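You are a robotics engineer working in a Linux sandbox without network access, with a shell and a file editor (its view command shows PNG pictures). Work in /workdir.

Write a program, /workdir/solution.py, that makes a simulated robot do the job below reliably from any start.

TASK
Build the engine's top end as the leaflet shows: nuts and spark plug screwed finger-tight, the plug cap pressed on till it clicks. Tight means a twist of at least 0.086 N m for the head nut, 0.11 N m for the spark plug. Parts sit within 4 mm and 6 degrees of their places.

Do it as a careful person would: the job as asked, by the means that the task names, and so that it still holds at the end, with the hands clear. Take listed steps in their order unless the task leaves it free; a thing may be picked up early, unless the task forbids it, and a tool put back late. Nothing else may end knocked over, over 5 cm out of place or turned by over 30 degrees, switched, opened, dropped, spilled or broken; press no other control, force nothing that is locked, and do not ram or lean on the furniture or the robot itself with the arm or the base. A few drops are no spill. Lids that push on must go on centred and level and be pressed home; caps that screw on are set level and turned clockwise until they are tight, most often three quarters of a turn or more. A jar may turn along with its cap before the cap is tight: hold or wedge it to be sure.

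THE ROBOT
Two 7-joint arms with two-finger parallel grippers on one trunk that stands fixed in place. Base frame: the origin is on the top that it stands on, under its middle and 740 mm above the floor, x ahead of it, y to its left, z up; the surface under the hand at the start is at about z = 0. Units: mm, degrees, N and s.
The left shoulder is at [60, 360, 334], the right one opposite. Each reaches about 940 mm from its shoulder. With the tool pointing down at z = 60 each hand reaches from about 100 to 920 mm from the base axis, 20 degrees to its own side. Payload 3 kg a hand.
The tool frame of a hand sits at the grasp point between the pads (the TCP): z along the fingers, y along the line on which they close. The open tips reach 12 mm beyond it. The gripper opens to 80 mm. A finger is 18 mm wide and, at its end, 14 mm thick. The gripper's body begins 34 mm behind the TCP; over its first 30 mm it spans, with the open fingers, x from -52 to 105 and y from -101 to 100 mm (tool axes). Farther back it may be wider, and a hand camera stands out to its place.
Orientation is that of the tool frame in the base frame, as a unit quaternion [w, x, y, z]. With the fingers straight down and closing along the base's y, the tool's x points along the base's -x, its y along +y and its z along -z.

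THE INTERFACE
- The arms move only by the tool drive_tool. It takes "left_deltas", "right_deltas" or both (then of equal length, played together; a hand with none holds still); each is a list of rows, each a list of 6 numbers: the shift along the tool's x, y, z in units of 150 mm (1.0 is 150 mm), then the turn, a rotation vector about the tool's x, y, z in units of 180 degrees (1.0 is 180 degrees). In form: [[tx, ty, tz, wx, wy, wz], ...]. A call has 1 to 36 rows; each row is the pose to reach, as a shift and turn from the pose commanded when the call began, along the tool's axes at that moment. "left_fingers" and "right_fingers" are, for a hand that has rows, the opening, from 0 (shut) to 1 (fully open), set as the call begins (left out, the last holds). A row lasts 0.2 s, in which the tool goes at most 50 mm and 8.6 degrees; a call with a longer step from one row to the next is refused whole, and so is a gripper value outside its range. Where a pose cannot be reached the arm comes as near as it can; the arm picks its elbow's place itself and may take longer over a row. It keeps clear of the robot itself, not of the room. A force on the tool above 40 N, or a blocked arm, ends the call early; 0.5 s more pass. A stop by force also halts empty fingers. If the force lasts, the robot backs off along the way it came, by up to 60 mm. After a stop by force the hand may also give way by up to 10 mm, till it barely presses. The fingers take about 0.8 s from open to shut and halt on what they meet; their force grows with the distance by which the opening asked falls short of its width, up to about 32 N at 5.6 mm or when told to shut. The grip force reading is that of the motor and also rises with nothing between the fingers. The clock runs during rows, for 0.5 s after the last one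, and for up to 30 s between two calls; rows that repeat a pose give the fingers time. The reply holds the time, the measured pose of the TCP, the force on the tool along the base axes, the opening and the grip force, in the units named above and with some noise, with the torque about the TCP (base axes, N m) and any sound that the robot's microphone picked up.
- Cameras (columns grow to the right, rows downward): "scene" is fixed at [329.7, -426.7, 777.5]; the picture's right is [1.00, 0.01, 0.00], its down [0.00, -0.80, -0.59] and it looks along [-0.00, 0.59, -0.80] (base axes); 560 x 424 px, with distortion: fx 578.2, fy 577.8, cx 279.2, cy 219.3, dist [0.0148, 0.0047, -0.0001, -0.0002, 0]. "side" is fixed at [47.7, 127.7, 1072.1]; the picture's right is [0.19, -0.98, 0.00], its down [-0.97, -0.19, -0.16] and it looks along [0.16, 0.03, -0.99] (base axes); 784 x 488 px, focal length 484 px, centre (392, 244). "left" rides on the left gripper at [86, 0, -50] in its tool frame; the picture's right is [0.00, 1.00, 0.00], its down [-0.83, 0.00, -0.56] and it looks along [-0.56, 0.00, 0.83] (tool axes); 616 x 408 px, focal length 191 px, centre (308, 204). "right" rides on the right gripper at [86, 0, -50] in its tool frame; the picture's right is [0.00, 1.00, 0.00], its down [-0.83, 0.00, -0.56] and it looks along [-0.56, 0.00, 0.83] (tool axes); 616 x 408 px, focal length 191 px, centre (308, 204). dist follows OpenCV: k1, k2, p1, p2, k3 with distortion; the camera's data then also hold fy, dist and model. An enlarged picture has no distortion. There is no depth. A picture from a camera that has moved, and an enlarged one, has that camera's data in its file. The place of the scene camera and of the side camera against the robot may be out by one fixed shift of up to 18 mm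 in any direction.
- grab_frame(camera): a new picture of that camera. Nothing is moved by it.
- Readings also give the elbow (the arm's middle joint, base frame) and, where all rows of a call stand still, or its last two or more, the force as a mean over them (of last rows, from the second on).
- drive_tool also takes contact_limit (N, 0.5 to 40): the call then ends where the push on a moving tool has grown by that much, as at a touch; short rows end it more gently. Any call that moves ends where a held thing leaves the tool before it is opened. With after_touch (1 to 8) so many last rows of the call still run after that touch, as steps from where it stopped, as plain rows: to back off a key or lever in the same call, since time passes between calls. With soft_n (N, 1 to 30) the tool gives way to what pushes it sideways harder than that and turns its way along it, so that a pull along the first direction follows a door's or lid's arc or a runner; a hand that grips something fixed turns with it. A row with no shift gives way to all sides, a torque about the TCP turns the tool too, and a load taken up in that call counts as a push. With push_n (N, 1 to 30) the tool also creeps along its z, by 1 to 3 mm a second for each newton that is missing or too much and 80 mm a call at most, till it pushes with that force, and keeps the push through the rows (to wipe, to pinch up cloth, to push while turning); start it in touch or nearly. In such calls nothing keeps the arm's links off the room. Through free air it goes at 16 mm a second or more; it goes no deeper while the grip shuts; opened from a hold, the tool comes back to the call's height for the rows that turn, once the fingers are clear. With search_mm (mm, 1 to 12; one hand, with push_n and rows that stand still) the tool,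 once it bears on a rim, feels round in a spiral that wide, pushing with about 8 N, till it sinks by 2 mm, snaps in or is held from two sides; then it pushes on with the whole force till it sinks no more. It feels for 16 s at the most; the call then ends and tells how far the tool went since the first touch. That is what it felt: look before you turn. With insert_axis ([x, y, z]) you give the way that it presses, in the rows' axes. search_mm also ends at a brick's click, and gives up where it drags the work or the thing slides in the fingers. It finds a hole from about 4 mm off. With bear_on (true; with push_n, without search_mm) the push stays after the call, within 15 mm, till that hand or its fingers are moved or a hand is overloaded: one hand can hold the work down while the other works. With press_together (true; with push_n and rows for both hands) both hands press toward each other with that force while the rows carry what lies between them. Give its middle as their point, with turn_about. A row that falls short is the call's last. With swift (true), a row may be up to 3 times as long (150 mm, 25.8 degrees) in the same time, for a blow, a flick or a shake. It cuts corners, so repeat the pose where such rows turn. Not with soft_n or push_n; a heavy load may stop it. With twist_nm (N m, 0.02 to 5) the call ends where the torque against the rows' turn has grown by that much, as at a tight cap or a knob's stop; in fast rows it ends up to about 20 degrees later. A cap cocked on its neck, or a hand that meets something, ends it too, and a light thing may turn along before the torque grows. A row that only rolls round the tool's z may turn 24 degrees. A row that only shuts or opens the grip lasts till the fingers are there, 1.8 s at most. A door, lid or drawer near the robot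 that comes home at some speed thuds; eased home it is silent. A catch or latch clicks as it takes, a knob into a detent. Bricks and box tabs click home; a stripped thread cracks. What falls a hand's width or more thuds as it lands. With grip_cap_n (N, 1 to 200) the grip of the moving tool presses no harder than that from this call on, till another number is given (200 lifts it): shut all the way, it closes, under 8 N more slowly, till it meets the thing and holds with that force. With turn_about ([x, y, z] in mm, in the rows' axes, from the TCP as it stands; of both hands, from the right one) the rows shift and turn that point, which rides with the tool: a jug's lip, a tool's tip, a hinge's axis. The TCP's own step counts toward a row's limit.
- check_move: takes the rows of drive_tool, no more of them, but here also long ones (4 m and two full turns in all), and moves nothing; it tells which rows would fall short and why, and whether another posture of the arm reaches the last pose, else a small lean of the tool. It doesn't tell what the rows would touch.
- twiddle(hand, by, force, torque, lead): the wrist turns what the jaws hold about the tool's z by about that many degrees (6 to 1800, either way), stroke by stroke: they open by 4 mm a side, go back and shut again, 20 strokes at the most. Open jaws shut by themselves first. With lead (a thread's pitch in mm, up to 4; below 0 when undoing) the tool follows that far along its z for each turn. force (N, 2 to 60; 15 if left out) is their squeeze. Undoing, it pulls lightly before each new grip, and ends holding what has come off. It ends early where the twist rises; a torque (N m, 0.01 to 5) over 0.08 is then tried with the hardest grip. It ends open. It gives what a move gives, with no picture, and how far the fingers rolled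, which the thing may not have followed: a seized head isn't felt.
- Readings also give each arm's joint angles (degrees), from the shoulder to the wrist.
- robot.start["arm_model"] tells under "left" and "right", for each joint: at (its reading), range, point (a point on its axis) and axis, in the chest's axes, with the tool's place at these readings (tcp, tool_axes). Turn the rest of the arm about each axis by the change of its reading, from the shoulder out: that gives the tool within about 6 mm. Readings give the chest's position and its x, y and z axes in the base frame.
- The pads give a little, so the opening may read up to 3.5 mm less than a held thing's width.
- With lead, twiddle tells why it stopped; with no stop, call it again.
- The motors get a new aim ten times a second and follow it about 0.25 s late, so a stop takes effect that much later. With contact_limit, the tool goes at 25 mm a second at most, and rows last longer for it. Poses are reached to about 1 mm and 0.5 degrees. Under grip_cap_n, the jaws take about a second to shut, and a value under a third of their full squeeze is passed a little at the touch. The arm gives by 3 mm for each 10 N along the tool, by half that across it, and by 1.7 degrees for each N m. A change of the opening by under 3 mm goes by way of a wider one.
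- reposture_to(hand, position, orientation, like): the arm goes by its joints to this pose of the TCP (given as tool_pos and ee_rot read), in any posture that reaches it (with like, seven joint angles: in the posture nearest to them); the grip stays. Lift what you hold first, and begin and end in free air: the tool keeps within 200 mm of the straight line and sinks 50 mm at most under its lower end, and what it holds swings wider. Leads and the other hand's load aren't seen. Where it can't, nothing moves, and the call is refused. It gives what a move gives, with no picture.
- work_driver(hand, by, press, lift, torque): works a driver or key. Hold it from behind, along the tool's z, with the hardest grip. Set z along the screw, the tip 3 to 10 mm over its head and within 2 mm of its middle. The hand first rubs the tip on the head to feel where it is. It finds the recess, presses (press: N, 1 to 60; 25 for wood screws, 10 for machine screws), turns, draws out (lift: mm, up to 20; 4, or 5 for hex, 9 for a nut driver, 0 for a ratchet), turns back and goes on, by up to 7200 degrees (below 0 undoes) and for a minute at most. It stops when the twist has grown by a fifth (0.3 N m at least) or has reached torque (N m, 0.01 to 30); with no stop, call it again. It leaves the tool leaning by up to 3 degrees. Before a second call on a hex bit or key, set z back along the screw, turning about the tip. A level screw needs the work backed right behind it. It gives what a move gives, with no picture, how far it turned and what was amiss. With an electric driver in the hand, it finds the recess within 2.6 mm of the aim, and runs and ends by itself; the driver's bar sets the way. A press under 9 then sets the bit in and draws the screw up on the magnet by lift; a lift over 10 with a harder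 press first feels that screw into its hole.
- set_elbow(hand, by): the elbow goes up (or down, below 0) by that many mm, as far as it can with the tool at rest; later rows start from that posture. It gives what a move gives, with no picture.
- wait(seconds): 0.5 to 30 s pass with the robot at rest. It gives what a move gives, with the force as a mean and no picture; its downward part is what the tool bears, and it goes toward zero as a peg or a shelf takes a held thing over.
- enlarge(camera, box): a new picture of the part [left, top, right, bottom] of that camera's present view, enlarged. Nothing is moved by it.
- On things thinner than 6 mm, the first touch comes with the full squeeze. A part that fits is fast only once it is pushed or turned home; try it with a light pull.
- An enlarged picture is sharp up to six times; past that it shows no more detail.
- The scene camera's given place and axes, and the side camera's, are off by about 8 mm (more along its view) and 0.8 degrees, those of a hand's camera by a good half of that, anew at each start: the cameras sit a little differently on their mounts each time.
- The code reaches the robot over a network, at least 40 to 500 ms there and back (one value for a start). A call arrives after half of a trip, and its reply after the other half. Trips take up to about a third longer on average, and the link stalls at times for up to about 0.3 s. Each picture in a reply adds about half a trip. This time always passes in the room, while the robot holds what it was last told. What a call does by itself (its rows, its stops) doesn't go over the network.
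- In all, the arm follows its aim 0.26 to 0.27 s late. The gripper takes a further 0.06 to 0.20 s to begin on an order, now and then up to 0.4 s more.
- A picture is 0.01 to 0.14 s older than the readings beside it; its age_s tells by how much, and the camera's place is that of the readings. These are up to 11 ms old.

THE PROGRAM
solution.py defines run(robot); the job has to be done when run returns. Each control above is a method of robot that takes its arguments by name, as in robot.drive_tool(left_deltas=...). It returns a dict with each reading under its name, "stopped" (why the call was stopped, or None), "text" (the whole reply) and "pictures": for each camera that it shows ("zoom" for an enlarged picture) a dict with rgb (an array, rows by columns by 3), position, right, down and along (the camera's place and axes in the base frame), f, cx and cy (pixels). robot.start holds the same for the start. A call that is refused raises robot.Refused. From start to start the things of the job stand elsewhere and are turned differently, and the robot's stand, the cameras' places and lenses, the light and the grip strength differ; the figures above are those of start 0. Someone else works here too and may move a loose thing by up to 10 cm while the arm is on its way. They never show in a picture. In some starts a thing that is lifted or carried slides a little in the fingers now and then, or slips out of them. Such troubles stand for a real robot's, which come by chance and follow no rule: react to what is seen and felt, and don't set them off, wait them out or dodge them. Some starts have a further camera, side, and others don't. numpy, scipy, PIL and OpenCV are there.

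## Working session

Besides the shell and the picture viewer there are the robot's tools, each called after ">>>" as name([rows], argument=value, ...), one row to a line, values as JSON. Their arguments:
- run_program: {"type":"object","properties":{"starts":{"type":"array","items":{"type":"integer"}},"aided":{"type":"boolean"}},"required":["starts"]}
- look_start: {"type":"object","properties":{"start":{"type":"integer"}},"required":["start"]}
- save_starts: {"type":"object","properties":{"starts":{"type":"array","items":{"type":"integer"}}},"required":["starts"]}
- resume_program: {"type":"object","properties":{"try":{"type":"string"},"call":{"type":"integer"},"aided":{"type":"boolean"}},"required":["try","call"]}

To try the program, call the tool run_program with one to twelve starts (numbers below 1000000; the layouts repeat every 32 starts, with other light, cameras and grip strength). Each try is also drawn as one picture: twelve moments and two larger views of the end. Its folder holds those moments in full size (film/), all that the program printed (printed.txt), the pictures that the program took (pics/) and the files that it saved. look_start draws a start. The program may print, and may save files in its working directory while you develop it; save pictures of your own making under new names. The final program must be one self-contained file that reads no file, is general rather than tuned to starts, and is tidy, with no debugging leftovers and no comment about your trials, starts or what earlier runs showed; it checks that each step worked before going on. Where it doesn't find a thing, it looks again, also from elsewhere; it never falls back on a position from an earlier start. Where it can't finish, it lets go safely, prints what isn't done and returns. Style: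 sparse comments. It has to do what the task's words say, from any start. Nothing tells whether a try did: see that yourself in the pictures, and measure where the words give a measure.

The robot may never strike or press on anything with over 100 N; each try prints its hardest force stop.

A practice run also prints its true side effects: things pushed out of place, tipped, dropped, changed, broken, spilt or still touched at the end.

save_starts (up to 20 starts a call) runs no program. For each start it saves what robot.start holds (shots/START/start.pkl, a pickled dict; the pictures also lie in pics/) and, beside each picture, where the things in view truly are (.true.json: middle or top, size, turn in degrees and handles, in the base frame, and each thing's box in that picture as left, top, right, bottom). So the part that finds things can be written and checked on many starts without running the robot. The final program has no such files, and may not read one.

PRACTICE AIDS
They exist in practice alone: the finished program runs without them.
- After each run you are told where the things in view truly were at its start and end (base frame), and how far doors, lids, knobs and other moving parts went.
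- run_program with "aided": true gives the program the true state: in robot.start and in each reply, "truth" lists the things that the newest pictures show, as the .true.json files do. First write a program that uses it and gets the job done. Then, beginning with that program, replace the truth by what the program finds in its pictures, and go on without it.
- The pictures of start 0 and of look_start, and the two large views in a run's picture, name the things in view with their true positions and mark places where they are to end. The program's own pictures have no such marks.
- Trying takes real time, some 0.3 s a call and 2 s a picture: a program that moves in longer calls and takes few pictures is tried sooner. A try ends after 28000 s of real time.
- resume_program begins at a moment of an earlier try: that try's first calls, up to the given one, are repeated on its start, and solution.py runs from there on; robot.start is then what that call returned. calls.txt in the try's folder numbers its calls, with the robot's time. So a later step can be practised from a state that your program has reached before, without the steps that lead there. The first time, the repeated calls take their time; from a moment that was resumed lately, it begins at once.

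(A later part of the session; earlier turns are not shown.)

View /workdir/v/a.png

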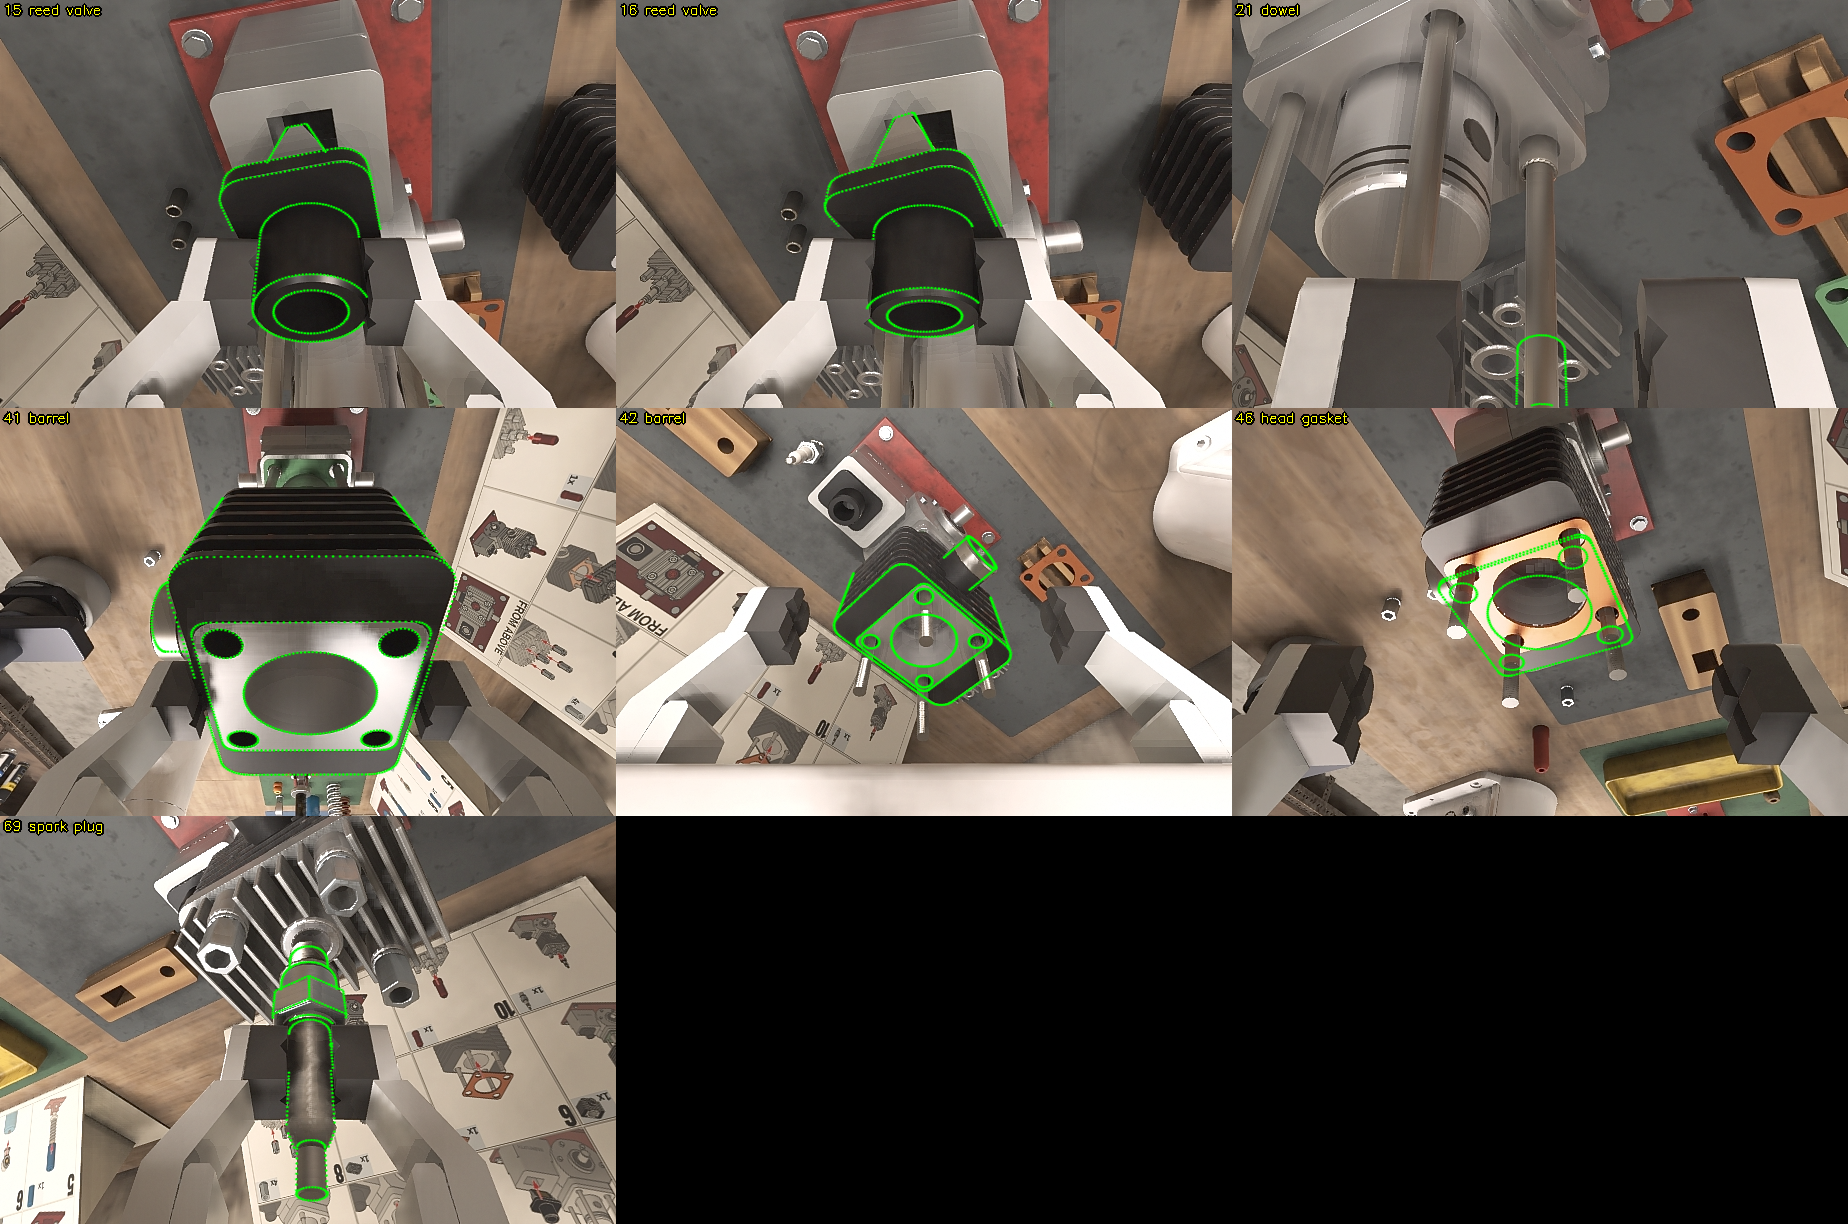

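```bash
cd /workdir; wc -l src/*; free -m; ps aux --sort=-rss | head -5; cat src/60_view.py
```

```text
    91 src/10_geom.py
    81 src/20_kin.py
    75 src/30_room.py
   209 src/40_arm.py
    90 src/50_shape.py
   142 src/55_parts.py
   212 src/60_view.py
   180 src/70_cell.py
   213 src/75_find.py
   156 src/80_grip.py
   228 src/85_hands.py
   299 src/90_job.py
    12 src/95_run.py
  1988 total
               total        used        free      shared  buff/cache   available
Mem:            3984         356        3406          13         447        3628
Swap:              0           0           0
USER       PID %CPU %MEM    VSZ   RSS TTY      STAT START   TIME COMMAND
root         1  0.5  0.3  67136 14236 ?        S<Ll 12:59   1:51 /process_api --firecracker-init --addr 0.0.0.0:2024 --max-ws-buffer-size 32768 --block-local-connections --log-vsock-port 5002 --control-vsock-port 5001 --listen-vsock-port 2024 --tcp-readiness-only --auth-required
agent    17239  0.0  0.1   7112  4236 ?        R    18:58   0:00 ps aux --sort=-rss
agent      698  0.0  0.0   6048  3524 ?        Ss   12:59   0:00 bash /dev/fd/3
def sample(image, uv):
    flat = uv.reshape(-1, 2).astype(np.float32)
    rows = np.pad(flat, ((0, -len(flat) % 4096 + 4096), (0, 0))).reshape(-1, 4096, 2)
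    return cv2.remap(image, rows, None, cv2.INTER_LINEAR).reshape(-1, image.shape[2])[:len(flat)].reshape(*uv.shape[:-1], -1)


def doubled(normals):
    x, y = normals[..., 0], normals[..., 1]
    return np.stack([x * x - y * y, 2 * x * y], -1)


def edge_field(image):
    """Thin ridges on a picture's edges, near 1 whatever their contrast, as cosine and sine of twice their normal."""
    smooth = cv2.GaussianBlur(np.sqrt(image.astype(np.float32) + 4), (0, 0), 0.8)
    gx, gy = cv2.Scharr(smooth, -1, 1, 0) / 32, cv2.Scharr(smooth, -1, 0, 1) / 32
    xx, yy, xy = (gx * gx).sum(2), (gy * gy).sum(2), (gx * gy).sum(2)
    floor = 0.012 + 4 * np.percentile((xx + yy)[::3, ::3], 30)
    return np.dstack([xx - yy, 2 * xy]) / (cv2.dilate(xx + yy, np.ones((3, 3))) + np.float32(floor))[..., None]


class View:
    """A picture, the pose of its camera, and the bodies that stand in its way."""

    def __init__(self, picture, mount=Pose()):
        axes = np.array([picture["right"], picture["down"], picture["along"]]).T
        self.given = Pose(picture["position"], Rotation.from_matrix(axes).as_matrix())
        self.pose = self.given @ mount
        self.rgb, self.f = picture["rgb"], float(picture["f"])
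        self.centre = np.float32([picture["cx"] - 0.5, picture["cy"] - 0.5])
        self.screens, self.fields = [], {}

    def behind(self, solids):
        """The same view with more things in its way."""
        corners = np.c_[(vec(*self.rgb.shape[1::-1]) * ((0, 0), (1, 0), (1, 1), (0, 1)) - self.centre) / self.f, np.ones(4)]
        inward = unit(np.cross(corners, np.roll(corners, -1, 0)))
        other = copy.copy(self)
        other.screens = self.screens + [block(s) for s in solids if (inward @ self.pose.local(s.pose.p)).min() > -norm(s.half)]
        return other

    def pixels(self, seen):
        return self.centre + self.f * seen[..., :2] / np.maximum(seen[..., 2:], 1e-3)

    def project(self, points):
        return self.pixels(self.pose.local(points))

    def scale(self, point):
        return self.f / max(self.pose.local(point)[2], 20)

    def shows(self, points, border=2):
        uv = self.project(points)
        ok = (uv > border).all(1) & (uv < vec(*self.rgb.shape[1::-1]) - 1 - border).all(1)
        for body in self.screens:
            ok[ok] = ~body.hides(points[ok], self.pose.p)
        return ok

    def colours(self, points):
        return sample(self.rgb, self.project(points))[self.shows(points)] + 3.0 if len(points) else np.zeros((0, 3))

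    def field(self, blur=0.0):
        level = round(2 * np.log2(blur)) if blur > 0.7 else None
        if level not in self.fields:
            if level is None:
                self.fields[level] = edge_field(self.rgb)
            else:
                sigma = 2 ** (level / 2)
                self.fields[level] = cv2.GaussianBlur(self.field(), (0, 0), sigma) * np.float32(np.hypot(1, sigma / 0.9) ** 0.8)
        return self.fields[level]

    def edges(self, shape, pose):
        points, tangents, weights = shape.seen_from(pose.local(self.pose.p))
        keep = self.shows(pose.at(points))
        return points[keep], tangents[keep], weights[keep]

    def trace(self, points, tangents):
        """Where edge points (camera frame) show, their normals there, and how much they are foreshortened."""
        uv = self.pixels(points)
        along = (self.pixels(points + 0.1 * tangents) - uv) * points[..., 2:] / (0.1 * self.f)
        length = np.maximum(norm(along, axis=-1), 1e-6)
        return uv, along[..., ::-1] * vec(1, -1) / length[..., None], length

    def response(self, uv, normals, blur=0.0):
        return dot(sample(self.field(blur), uv), doubled(normals))


def match(shape, views, poses, blur):
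    """How well the shape's edges show, 0 to 1, at each of some poses that lie near the first."""
    R, p = np.array([x.R for x in poses]), np.array([x.p for x in poses])
    total, count = np.zeros(len(poses)), 1e-6
    for view in views:
        points, tangents, weights = view.edges(shape, poses[0])
        if len(points) < 8:
            continue
        thin = slice(None, None, len(points) * len(poses) // 250000 + 1)
        rot = (view.pose.R.T @ R).transpose(0, 2, 1)
        uv, normals, length = view.trace(points[thin] @ rot + view.pose.local(p)[:, None], tangents[thin] @ rot)
        w = weights[thin] * length * thin.step
        total += (w * np.minimum(view.response(uv, normals, blur * view.scale(poses[0].p)), 1)).sum(1)
        count += w.sum(1)
    return total / count


def scan(shape, view, rests, spots, blur):
    """The match of the shape in each of some poses about the origin, moved to each of some spots near one another."""
    middle = spots.mean(0)
    shifts = np.float32((spots - middle) @ view.pose.R).T[:, :, None]
    field = view.field(blur * view.scale(middle))
    scores = np.zeros((len(rests), len(spots)))
    for k, rest in enumerate(rests):
        seen = view.pose.inv @ (rest + middle)
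        points, tangents, weights = shape.seen_from(seen.inv.p, 130)
        _, normals, length = view.trace(seen.at(points), tangents @ seen.R.T)
        x, y, z = np.float32(seen.at(points)).T[:, None] + shifts
        found = cv2.remap(field, view.centre[0] + view.f * x / z, view.centre[1] + view.f * y / z, cv2.INTER_LINEAR)
        wanted = doubled(normals) * (weights * length)[:, None] / (weights @ length + 1e-6)
        scores[k] = found.reshape(len(spots), -1) @ np.float32(wanted.ravel())
    return scores


def sweep(shape, view, rests, spots, grain, count=1):
    """The poses, best first and apart from one another, that match best among all rests at all spots."""
    middle = rests[0].at(shape.points.mean(0))
    spots = spots[view.shows(spots + middle)]
    scores, chosen = np.zeros(len(spots)), np.zeros(len(spots), int)
    patches = np.unique((spots[:, :2] - spots[:, :2].min(0, initial=1e4)) // 125, axis=0, return_inverse=True)[1].ravel()
    for patch in set(patches):
        table = scan(shape, view, rests, spots[patches == patch], grain / 2)
        scores[patches == patch], chosen[patches == patch] = table.max(0), table.argmax(0)
    found = []
    while len(found) < count and scores.max(initial=0) > 0.08:
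        k = scores.argmax()
        found.append(rests[chosen[k]] + spots[k])
        scores[norm(spots - spots[k], axis=1) < 6 * grain] = 0
    return found


def grid(xs, ys, step):
    return np.stack(np.meshgrid(np.arange(*xs, step), np.arange(*ys, step), 0.0), -1).reshape(-1, 3)


def register(view, shape, pose, reach=0, doubt=30.0):
    """The shift across the line of sight that lays a shape on its picture, and how well it then fits."""
    across = aligning(Z, unit(pose.p - view.pose.p))[:, :2]
    x = np.zeros(2)
    if reach:
        shifts = grid((-reach, reach), (-reach, reach), 1.5)[:, :2]
        x = shifts[scan(shape, view, [Pose((0, 0, 0), pose.R)], pose.p + shifts @ across.T, 1.2).argmax()]
    x = adjust(shape, [view], lambda x, _: pose + across @ x, (doubt, doubt), (1.0, 0.5, 0.25), x)
    return across @ x, match(shape, [view], [pose + across @ x], 0.3)[0]


def adjust(shape, views, place, spread, widths, start=None):
    """Moves the parameters of place(x, view), the shape's pose as that view takes it, till the edges fit.

    `spread` is how far each parameter is expected to be from zero; `widths` (mm) narrow down the search for edges.
    """
    spread = np.array(spread, float)
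    x = np.zeros(len(spread)) if start is None else np.array(start, float)
    for width in widths:
        rates, profiles, weights = [], [], []
        offsets = np.linspace(-4 * width, 4 * width, 33)
        for view in views:
            pose = place(x, view)
            points, tangents, w = view.edges(shape, pose)
            if len(points) < 8:
                continue
            seen = view.pose.inv @ pose
            uv, normals, length = view.trace(seen.at(points), tangents @ seen.R.T)
            scale = view.f / seen.at(points)[:, 2]
            moved = [view.project(place(x + 0.01 * e, view).at(points)) - uv for e in np.eye(len(x))]
            rates.append(100 * dot(np.array(moved), normals).T / scale[:, None])
            line = uv[:, None] + normals[:, None] * np.multiply.outer(scale, offsets)[..., None]
            profiles.append(np.maximum(view.response(line, normals[:, None], width * scale.mean() / 5), 0) ** 2)
            weights.append(w * length)
        if not rates:
            break
        J, profile, w = np.vstack(rates), np.vstack(profiles), np.concatenate(weights)
        step = np.zeros(len(x))
        for _ in range(15):
            pull = profile * np.exp(-0.5 * ((offsets - (J @ step)[:, None]) / width) ** 2)
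            mass = pull.sum(1)
            trust = w * mass / (mass + 0.4 / width) / (6 * width ** 2)
            target = pull @ offsets / (mass + 1e-9)
            step = np.linalg.solve((J.T * trust) @ J + np.diag(spread ** -2), J.T @ (trust * target) - x / spread ** 2)
        x = x + step
    return x


def rim_scores(view, poses):
    """How plainly the top rim of a dowel breaks the even stripes of its stud, at each of some poses along the stud."""
    azimuth = np.degrees(np.arctan2(*(view.pose.p - poses[0].p)[1::-1]))
    arc = turn(Z, azimuth + np.linspace(-60, 60, 15)) @ (4.6 * X) + 16 * Z
    points = np.array([pose.p + arc + Z * np.arange(-1, 1.1, 0.5)[:, None, None] for pose in poses])
    light = np.sqrt(sample(view.rgb, view.project(points)).mean(-1) + 4)
    steps = abs(light[:, 2:] - light[:, :-2]).mean((1, 2))
    return steps / (np.median(steps) + 0.1) / 5


def edge_scores(kind, view, poses):
    """Each of some poses, eased by a little to where the part's edges show best, and its score; over 1 is a sighting."""
    spins = np.arange(0, 60, 7.5) if kind.period == 60 else (0, -1.5, 1.5) if kind.period else (0,)
    play = [0 * Z, *grid((-1, 1.1), (-1, 1.1), 0.5)]
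    sets = [[pose @ upright((0, 0, 0), spin) + shift for spin in spins for shift in play] for pose in poses]
    table = np.array([match(kind.shape, [view], near, 0.5) for near in sets]) / kind.usual
    return [near[k] for near, k in zip(sets, table.argmax(1))], table.max(1) / 0.58


def nudged(pose, x, pivot=None):
    """A pose shifted by x[:3] and turned by x[3:] about a point, both in the axes that it is given in."""
    pivot, R = pose.p if pivot is None else pivot, turn(x[3:6])
    return Pose(pivot + R @ (pose.p - pivot) + x[:3], R @ pose.R)
```

```bash
cd /workdir; cat src/70_cell.py src/75_find.py
```

```text
SAFE_Z = 300.0
PICTURE = vec(616, 408)
FOCAL = 190.7


def hand_pose(p, yaw=0.0, lean=0.0):
    """The tool pointing down, with its camera on the side away from `yaw`; `lean` turns the camera to look down."""
    return Pose(p, turn(Z, yaw) @ turn(Y, lean) @ DOWN)


def view_pose(target, azimuth, elevation, distance, lean):
    """The tool's pose that puts its camera at this bearing from a target."""
    eye = target + distance * (turn(Z, azimuth) @ turn(Y, -elevation) @ X)
    R = hand_pose((0, 0, 0), azimuth + 180, lean).R
    return Pose(eye - R @ LENS.p, R)


class Cell:
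    """The robot, and what it knows of the bench."""

    def __init__(self, robot):
        self.robot, self.state = robot, dict(robot.start)
        self.arms = [Arm(self, side) for side in ("left", "right")]
        self.arms[0].other, self.arms[1].other = self.arms[::-1]
        self.fixed = {"trunk": TRUNK, "bench": [Solid((-3000, 3000), (-3000, 3000), (-100, 0))]}
        self.things, self.lost = [], []
        self.engine = None
        self.ready = []
        self.wanted = [name for name in KINDS for _ in range({"dowel": 2, "nut": 4}.get(name, 1))]

    def call(self, control, **arguments):
        try:
            reply = getattr(self.robot, control)(**arguments)
        except self.robot.Refused as refusal:
            raise Failed(f"{control} was refused: {refusal}") from None
        self.state.update(reply)
        return reply

    def solids(self, skip=()):
        return ([s for name, group in self.fixed.items() if name not in skip for s in group]
                + [s for thing in self.things if thing not in skip for s in thing.solids()])

    @contextlib.contextmanager
    def supposing(self, things, solids=()):
        """Lets plans be tried as if just these loose things, and some more solids, were there."""
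        real = self.things, self.fixed
        self.things, self.fixed = things, dict(self.fixed, supposed=list(solids))
        try:
            yield
        finally:
            self.things, self.fixed = real

    def furnish(self, engine, doubt=0.0):
        """Sets out the fixed things of the work place round the engine stand."""
        self.engine = engine
        far = 2000
        self.fixed.update({name: [s.within(engine) for s in group] for name, group in {
            "engine": CASE, "holder": [HOLDER], "rack": RACK,
            "walls": [Solid((-far, far), (410 - doubt, far), (0, far)), Solid((405 - doubt, far), (-far, far), (0, far))],
            "next job": [Solid((-130, 130), (-600, -420), (0, 32)), Solid((-130, 400), (-far, -580), (0, 260)),
                         Solid((165, 400), (-far, -450), (0, 265))]}.items()})

    def picture(self, camera, box=None, tiles=1):
        """A camera's picture, or a part of it enlarged and put together from tiles."""
        if box is None:
            return self.call("grab_frame", camera=camera)["pictures"][camera]
        xs, ys = np.linspace(box[:2], box[2:], tiles + 1).T.tolist()
        parts = [[self.call("enlarge", camera=camera, box=[xs[i], ys[j], xs[i + 1], ys[j + 1]])["pictures"]["zoom"]
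                  for i in range(tiles)] for j in range(tiles)]
        return dict(parts[0][0], rgb=np.vstack([np.hstack([part["rgb"] for part in row]) for row in parts]))

    def look(self, arm, target=None, size=None, tiles=1):
        """A view from a hand's camera; with a target, enlarged to show `size` mm round it."""
        box = None
        if target is not None:
            seen = (arm.pose @ LENS @ arm.mount).local(target)
            half = PICTURE / 2 / np.clip(PICTURE[1] * seen[2] ** 2 / (FOCAL * size * norm(seen)), 1.01, 6)
            middle = np.clip(PICTURE / 2 + FOCAL * seen[:2] / seen[2], half, PICTURE - half)
            box = np.r_[middle - half, middle + half]
        robot = [s.within(a.pose) for a in self.arms for s in HAND[:2] + fingers(a.opening)]
        robot += arm.base + arm.links()[:-5] + arm.other.base + arm.other.links() + [s.within(arm.other.pose) for s in HAND[2:]]
        return View(self.picture(arm.side, box, tiles), arm.mount).behind(robot)

    def screened(self, view, skip=()):
        return view.behind(self.solids(("bench", "walls", "unseen", "holder", *skip)))

    def in_sight(self, eye, points, extra=(), skip=()):
        bodies = [block(s) for s in self.solids(("bench", "walls", "unseen", *skip)) + list(extra)]
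        return 1 - np.any([b.hides(points, eye) for b in bodies], 0).mean()

    def make_way(self, arm, postures):
        """Takes the other arm to rest if it stands near any of these postures."""
        other = arm.other
        mine = np.vstack([arm.chain.balls(postures).reshape(-1, 3)] + [p.at(HAND_HULL[::4]) for p in arm.chain.tool(postures)])
        radii = np.r_[np.tile(arm.chain.radii, len(postures)), np.zeros(len(postures) * len(HAND_HULL[::4]))]

        def room(q):
            theirs = np.vstack([other.chain.balls(q)[0], other.chain.tool(q)[0].at(HAND_HULL[::4])])
            sizes = np.r_[other.chain.radii, np.full(len(HAND_HULL[::4]), 25)]
            return (norm(mine[:, None] - theirs, axis=-1) - radii[:, None] - sizes).min()

        if room(other.q) > 60:
            return
        rests = np.array([(a, b, 0, c, 0, 180 - c - b, a) for a in range(-100, 101, 20) for b, c in ((-50, 145), (-45, 100), (-50, 50), (-10, 110))])
        rests = rests[other.link_gap(rests) > 20]
        rests = rests[other.hand_gap(other.chain.tool(rests), HAND_HULL) > 30]
        best = max([other.q, *rests], key=lambda q: min(room(q), 100) - 0.08 * norm(q - other.q))
        if norm(best - other.q) > 3:
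            self.rise(other)
            other.travel(best)

    def rise(self, arm):
        """Lifts the hand straight up, as far toward a safe height as it is free to go."""
        shell = np.vstack([HAND_HULL, arm.load])
        now = arm.pose
        links, hand = min(8, arm.link_gap(arm.q[None])[0] - 2), min(4, arm.hand_gap([now], shell)[0] - 1)
        for height in np.arange(SAFE_Z - now.p[2], 10, -45):
            poses = [now + Z * h for h in np.arange(height, 0, -20)]
            path = arm.follow(arm.q, [now, poses[0]])
            if path is not None and arm.link_gap(path[1:]).min() > links and arm.hand_gap(poses, shell).min() > hand:
                arm.move(poses[0], 40)
                return

    def plan(self, arm, poses, load=np.zeros((0, 3))):
        """How to come to the first pose from above, so as to go on straight through the others: (cost, posture) or None."""
        shell = np.vstack([HAND_HULL, load])
        first = poses[0]
        for height in [*np.arange(SAFE_Z - first.p[2], 10, -45), 0]:
            above = [first + Z * h for h in np.arange(height, 0, -20)]
            if above and arm.hand_gap(above, shell, with_other=False).min() < 6:
                continue
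            found = arm.posture(above[:1] + poses, with_other=False)
            if found:
                return found[1] + 0.1 * (SAFE_Z - first.p[2] - height), found[0]
            if arm.posture(poses, with_other=False) is None:
                return None
        return None

    def go(self, arm, poses):
        """Brings the hand to the first of some poses that it is then to pass."""
        path = arm.follow(arm.q, [arm.pose] + poses) if norm(arm.pose.p - poses[0].p) < 130 else None
        if path is not None and norm(rotvec(arm.pose.R.T @ poses[0].R)) < 100:
            between = [arm.pose.toward(poses[0], k) for k in np.linspace(0.1, 0.9, 9)]
            shell = np.vstack([HAND_SKIN, finger_skin(arm.opening, 10), arm.load])
            if arm.link_gap(path, False).min() > 14 and arm.hand_gap(between, shell, with_other=False).min() > 6:
                self.make_way(arm, path[::2])
                return arm.reach(poses[0])
        plan = self.plan(arm, poses, arm.load)
        if plan is None:
            raise Failed(f"the {arm.side} arm does not reach {poses[0].p.round()}")
        path = arm.follow(plan[1], arm.chain.tool(plan[1]) + poses)
        self.rise(arm)
        self.make_way(arm, np.vstack([np.linspace(arm.q, plan[1], 6), plan[1] if path is None else path[::2]]))
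        arm.travel(plan[1])
        arm.reach(poses[0], 35)

    def go_look(self, arm, target, bearings, skip=()):
        """Goes to the best of some (azimuth, elevation, distance, cost) from which a target is in sight, if there is one."""
        choices = []
        shell = np.vstack([HAND_HULL, finger_skin(arm.opening, 30)])
        around = target + 9 * np.vstack([np.eye(3), -np.eye(3)[:2]])
        for azimuth, elevation, distance, cost in sorted(bearings, key=lambda b: b[3]):
            if len(choices) > 24:
                break
            for lean in (0, 15, 30):
                pose = view_pose(target, azimuth, elevation, distance, lean)
                off = elevation - 55.8 - lean
                if abs(off + 3) > 33 or arm.hand_gap([pose], shell, with_other=False)[0] < 25:
                    continue
                found = arm.posture([pose], with_other=False, need=20)
                if found:
                    choices.append((found[1] + cost + 0.7 * abs(off), len(choices), pose))
        poses = (pose for _, _, pose in sorted(choices) if self.in_sight((pose @ LENS).p, around, arm.base + arm.other.base, skip) > 0.7)
        for pose in itertools.islice(poses, 3):
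            with contextlib.suppress(Failed):
                self.go(arm, [pose])
                return True
        return False


BENCH = (-310, 250), (-440, 400)
SURE, LIKELY = 0.75, 0.55
LOOKOUTS = [[(-100, 170), (-100, -200), (70, 170), (70, -200)], [(-200, -20), (140, 0), (-40, 300), (-40, -330)],
            [(-230, 270), (150, 300), (-230, -330), (150, -330)]]


def find_engine(cell):
    """The crankcase's rough pose, from whichever camera shows it."""
    rests = [upright((0, 0, 0), yaw) for yaw in range(0, 360, 10)]
    cameras = [c for c in ("scene", "left", "side", "right") if c in cell.robot.start["pictures"]]
    for arm in [None] + cell.arms:
        if arm:
            cell.go(arm, [hand_pose((330, 0.7 * arm.shoulder[1], 480), 0, 20)])
        for camera in [arm.side, "scene"] if arm else cameras:
            wide, found = View(cell.picture(camera)), [(0, None)]
            for pose in sweep(ENGINE, wide, rests, grid((100, 650), (-700, 800), 8), 8, 3):
                middle, size = pose.at((0, -25, 90)), vec(*wide.rgb.shape[1::-1])
                half = size / 2 * np.clip(290 * wide.scale(middle) / size[1], 1 / 6, 0.9)
                centre = np.clip(wide.project(middle), half, size - half)
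                view = View(cell.picture(camera, np.r_[centre - half, centre + half]))
                pose = nudged(pose, adjust(ENGINE, [view], lambda x, _: nudged(pose, x), (10, 10, 10, 1, 1, 5), (4, 2, 1, 0.7)))
                found.append((match(ENGINE, [view], [pose], 0.7)[0] * view.shows(pose.at(ENGINE.points)).mean(), pose))
            score, pose = max(found, key=lambda f: f[0])
            if score > 0.4:
                return upright(pose.p * vec(1, 1, 0), pose.yaw)
    raise Failed("the crankcase was not found")


def calibrate(cell, arm):
    """Finds how a camera truly sits on its hand, and the engine's exact pose, from views all round it."""
    engine, views, target = cell.engine, [], cell.engine.at((0, -25, 100))
    near = np.degrees(np.arctan2(*(arm.shoulder - target)[1::-1]))
    for azimuth, elevation in ((near - 75, 55), (near - 30, 88), (near, 50), (near + 75, 55), (near + 140, 70)):
        if cell.go_look(arm, target, [(azimuth + d, elevation + e, r, 2 * abs(d) + 2 * abs(e) + abs(r - 280) / 2)
                                      for d in (0, -20, 20, -40, 40) for e in (0, -15, 15) for r in (280, 360)], ("engine",)):
            views.append(cell.look(arm, target, 240))
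    if len(views) < 3:
        return False

    def place(x, view):
        return view.pose @ (view.given @ nudged(Pose(), x[:6])).inv @ nudged(engine, np.r_[x[6:9], 0, 0, x[9]])

    def misses(x):
        return np.concatenate([x / spread] + [(v.project(place(x, v).at(corners)) - uv).ravel() / 8 for v, uv in zip(views, seen)])

    spread = vec(6, 6, 8, 0.7, 0.7, 0.7, 25, 25, 0.7, 2)
    corners = square(25, 55, 0, y=-30)
    corners = np.vstack([corners, corners * 0.5 + 200 * Z])
    seen = [view.project((engine + register(view, ENGINE, engine, 55)[0]).at(corners)) for view in views]
    x = least_squares(misses, np.zeros(10), loss="soft_l1").x
    x = adjust(ENGINE, views, place, spread, (2.5, 1.5, 0.8, 0.4, 0.25, 0.25), x)
    arm.mount = nudged(Pose(), x[:6])
    arm.engine = nudged(engine, np.r_[x[6:9], 0, 0, x[9]])
    return sum(match(ENGINE, [v], [place(x, v)], 0.3)[0] > 0.35 for v in views) >= 3


def prepare(cell):
    """Finds the engine and makes the hands' cameras ready."""
    cell.fixed["unseen"] = [Solid((0, 2000), (-2000, 2000), (0, 280))]
    engine = find_engine(cell)
    cell.furnish(engine, 35)
    cell.fixed["unseen"] = [Solid(*BENCH, (0, 75), 0, engine),
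                            Solid((-340, 340), (0, 300), (0, 310), 0, engine @ upright((90, 0, 0), -90) @ SHEET)]
    for arm in sorted(cell.arms, key=lambda a: norm(a.shoulder - engine.p)):
        for _ in range(2 if norm((arm.shoulder - engine.p)[:2]) < 850 else 0):
            if calibrate(cell, arm):
                cell.ready.append(arm)
                cell.furnish(cell.ready[0].engine)
                break
    if not cell.ready:
        raise Failed("the crankcase could not be measured")


class Finder:
    """Finds the parts in the hands' pictures and keeps the cell's list of things up to date."""

    def __init__(self, cell):
        self.cell, self.rng = cell, np.random.default_rng(0)

    def spots(self, kind, area):
        """The free places in an area of the engine's frame where a part could lie, at the height of what bears it."""
        flat = grid(*area, kind.grain)
        spots = [flat]
        for shelf, height in SHELVES[:3 + kind.name.endswith("gasket")]:
            spots.append(flat[shelf.distance(flat + Z) < 0] + height * Z)
        spots = self.cell.engine.at(np.vstack(spots))
        solids = self.cell.solids(("bench", "unseen", "holder")) + [s.grown(-8) for a in self.cell.arms for s in a.base[1:]]
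        return spots[gap(solids, (spots + Z * min(kind.top / 2, 5))[:, None], most=5) > 0.5]

    def score(self, kind, views, pose, known=False):
        """How surely a part shows at a pose, from 0 to about 1; each view may be out by a little."""
        total, count = 0.0, 0.3
        for view in views:
            shown = view.edges(kind.shape, pose)[2].sum() / kind.shape.seen_from(pose.local(view.pose.p))[2].sum()
            if shown > 0.25:
                shift, fit = register(view, kind.shape, pose, doubt=0.8)
                likely = known or kind.looks(view, pose + shift, kind.shape)
                total, count = total + shown * fit * (1 if likely else 0.4), count + shown
        return total / count / kind.usual

    @staticmethod
    def promise(kind, views, pose):
        """A quick, rough score of a pose in all the views that show it."""
        fits = [match(kind.shape, [view], [pose], 0.6 * kind.grain)[0] * (1 if kind.looks(view, pose, kind.shape) else 0.6)
                for view in views if view.shows(pose.at([kind.middle]))[0]]
        return sum(fits) / (len(fits) + 0.3)

    def fit(self, kind, views, pose, coarse=2.0, fine=0.8):
        """The pose near this one that fits the views best."""
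        level = pose.tilt < 1
        spin = 8 if kind.period or not level else 0.02
        for width in (coarse, fine):
            pivot, start = pose.at(kind.middle), pose
            spread = (3, 3, 0.2, 0.02, 0.02, spin) if level else (3, 3, 0.5, 3, 3, spin)
            x = adjust(kind.shape, views, lambda x, _: nudged(start, x, pivot), spread, (width, width / 2))
            pose = nudged(start, x, pivot)
        if kind.period < 360:
            return pose
        return max((pose, pose @ upright((0, 0, 0), 180)), key=lambda p: sum(
            (match(kind.shape, [v], [p], 0.8)[0] - 0.15) * v.edges(kind.shape, p)[2].sum() for v in views))

    def candidates(self, kind, views, rests, area):
        """Likely places of a kind of part in an area, as (score, thing)."""
        spots, found = self.spots(kind, area), []
        views = [self.cell.screened(view) for view in views]
        for view in views:
            poses = sweep(kind.shape, view, rests, spots, kind.grain, 6 if kind.size > 80 else 25)
            for pose in sorted(poses, key=lambda p: -self.promise(kind, views, p))[:self.missing(kind) + 2]:
                if all(norm(pose.at(kind.middle) - thing.middle) > 2 * kind.grain + 3 or score < SURE for score, thing in found):
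                    pose = self.fit(kind, views, pose, kind.grain)
                    found.append((self.score(kind, views, pose), Thing(kind, pose)))
            if sum(score > 0.9 for score, _ in found) >= self.missing(kind):
                break
        return found

    def missing(self, kind):
        return self.cell.wanted.count(kind.name) - sum(thing.kind is kind for thing in self.cell.things)

    def accept(self, found, least):
        for score, thing in sorted(found, key=lambda f: -f[0]):
            core = thing.pose.at(thing.kind.middle + 0.5 * (thing.kind.skin - thing.kind.middle))
            apart = gap([s for other in self.cell.things for s in other.solids()], core) > 0
            if score > least and apart and self.missing(thing.kind) > 0:
                thing.score = score
                self.cell.things.append(thing)

    def detect(self, views, area, least):
        """Adds the missing parts that these views show: large ones first, standing ones before fallen ones."""
        doubtful = []
        for rests, large in ((Kind.standing, True), (Kind.standing, False), (Kind.fallen, False), (Kind.fallen, True)):
            kinds = [k for k in KINDS.values() if self.missing(k) > 0 and (k.size > 80) == large]
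            doubtful += [f for k in kinds for f in self.candidates(k, views, rests(k), area)]
            self.accept(doubtful, SURE if rests is Kind.standing else least)

    def find_leaflet(self, views):
        rests = [self.cell.engine.R @ turn(Z, yaw) for yaw in np.arange(-112, -67, 1.5)]
        spots = self.cell.engine.at(grid((90, 280), (-190, 190), 5))
        views = [self.cell.screened(view) for view in views]
        poses = [Pose(p, R) for p in spots[::7] for R in rests[::2]]
        best = poses[len(poses) // 2 + len(rests) // 4]
        pose = poses[match(LEAFLET, views, [best] + poses, 6)[1:].argmax()]
        pose = nudged(pose, adjust(LEAFLET, views, lambda x, _: nudged(pose, x), (15, 15, 0.5, 0.3, 0.3, 3), (8, 4, 2, 1)))
        self.cell.fixed["leaflet"] = [Solid((-220, 220), (-3, 160), (-20, 308), 0, pose @ SHEET)]
        return match(LEAFLET, views, [pose], 1)[0]

    def overlook(self, target, size, distance, tiles=1):
        """A view of a place from above, as a list that is empty if no hand gets there."""
        bearings = [(a, e, distance + d, 4 * (90 - e) + abs(d) + self.rng.uniform(0, 60))
                    for a in range(0, 360, 30) for e in (90, 80, 65) for d in (0, 50, -50)]
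        for arm in sorted(self.cell.ready, key=lambda a: norm(a.shoulder - target)):
            if self.cell.go_look(arm, target, bearings, self.cell.things + ["engine", *KINDS]):
                return [self.cell.look(arm, target, size, tiles)]
        return []

    def survey(self, kinds=KINDS.values(), rounds=2):
        """Looks over the whole bench, and again from elsewhere while one of these kinds is missing."""
        for lookouts in LOOKOUTS[:rounds]:
            views = [view for x, y in lookouts for view in self.overlook(self.cell.engine.at((x, y, 0)), 520, 430, 2)]
            if "leaflet" not in self.cell.fixed:
                log("leaflet", self.find_leaflet(views))
            self.detect(views, BENCH, LIKELY)
            self.cell.fixed.pop("unseen", None)
            if not any(self.missing(kind) for kind in kinds):
                break

    def search(self, kind, around=None, views=()):
        """Looks for a missing part: first round a place, then everywhere."""
        count = self.missing(kind)
        if around is not None:
            area = self.cell.engine.local(around)[:2, None] + (-135, 135)
            self.accept(self.candidates(kind, views, kind.standing(), area), SURE)
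            for least in (SURE, LIKELY):
                if self.missing(kind) == count:
                    self.detect(self.overlook(around * vec(1, 1, 0), 300, 300, 2), area, least)
        if self.missing(kind) == count:
            self.survey([kind], len(LOOKOUTS))

    def confirm(self, thing, views, reach=0.0):
        """Corrects a thing's pose from close views, and tells whether it is there."""
        kind, views = thing.kind, [self.cell.screened(view, (thing,)) for view in views]
        poses = [thing.pose]
        if reach:
            spots = thing.pose.p + grid((-reach, reach), (-reach, reach), kind.grain / 2)
            poses += sweep(kind.shape, views[0], [Pose((0, 0, 0), thing.pose.R)], spots, kind.grain / 2)
        poses = [self.fit(kind, views, pose, kind.grain / 2 if reach else 0.8, 0.3) for pose in poses]
        scores = [self.score(kind, views, pose, True) for pose in poses]
        log("confirm", kind.name, np.array(scores), poses[np.argmax(scores)].p - thing.pose.p)
        note(views[-1], kind.name, poses[np.argmax(scores)])
        if max(scores) > LIKELY:
            thing.pose = poses[np.argmax(scores)]
        return max(scores) > LIKELY
```

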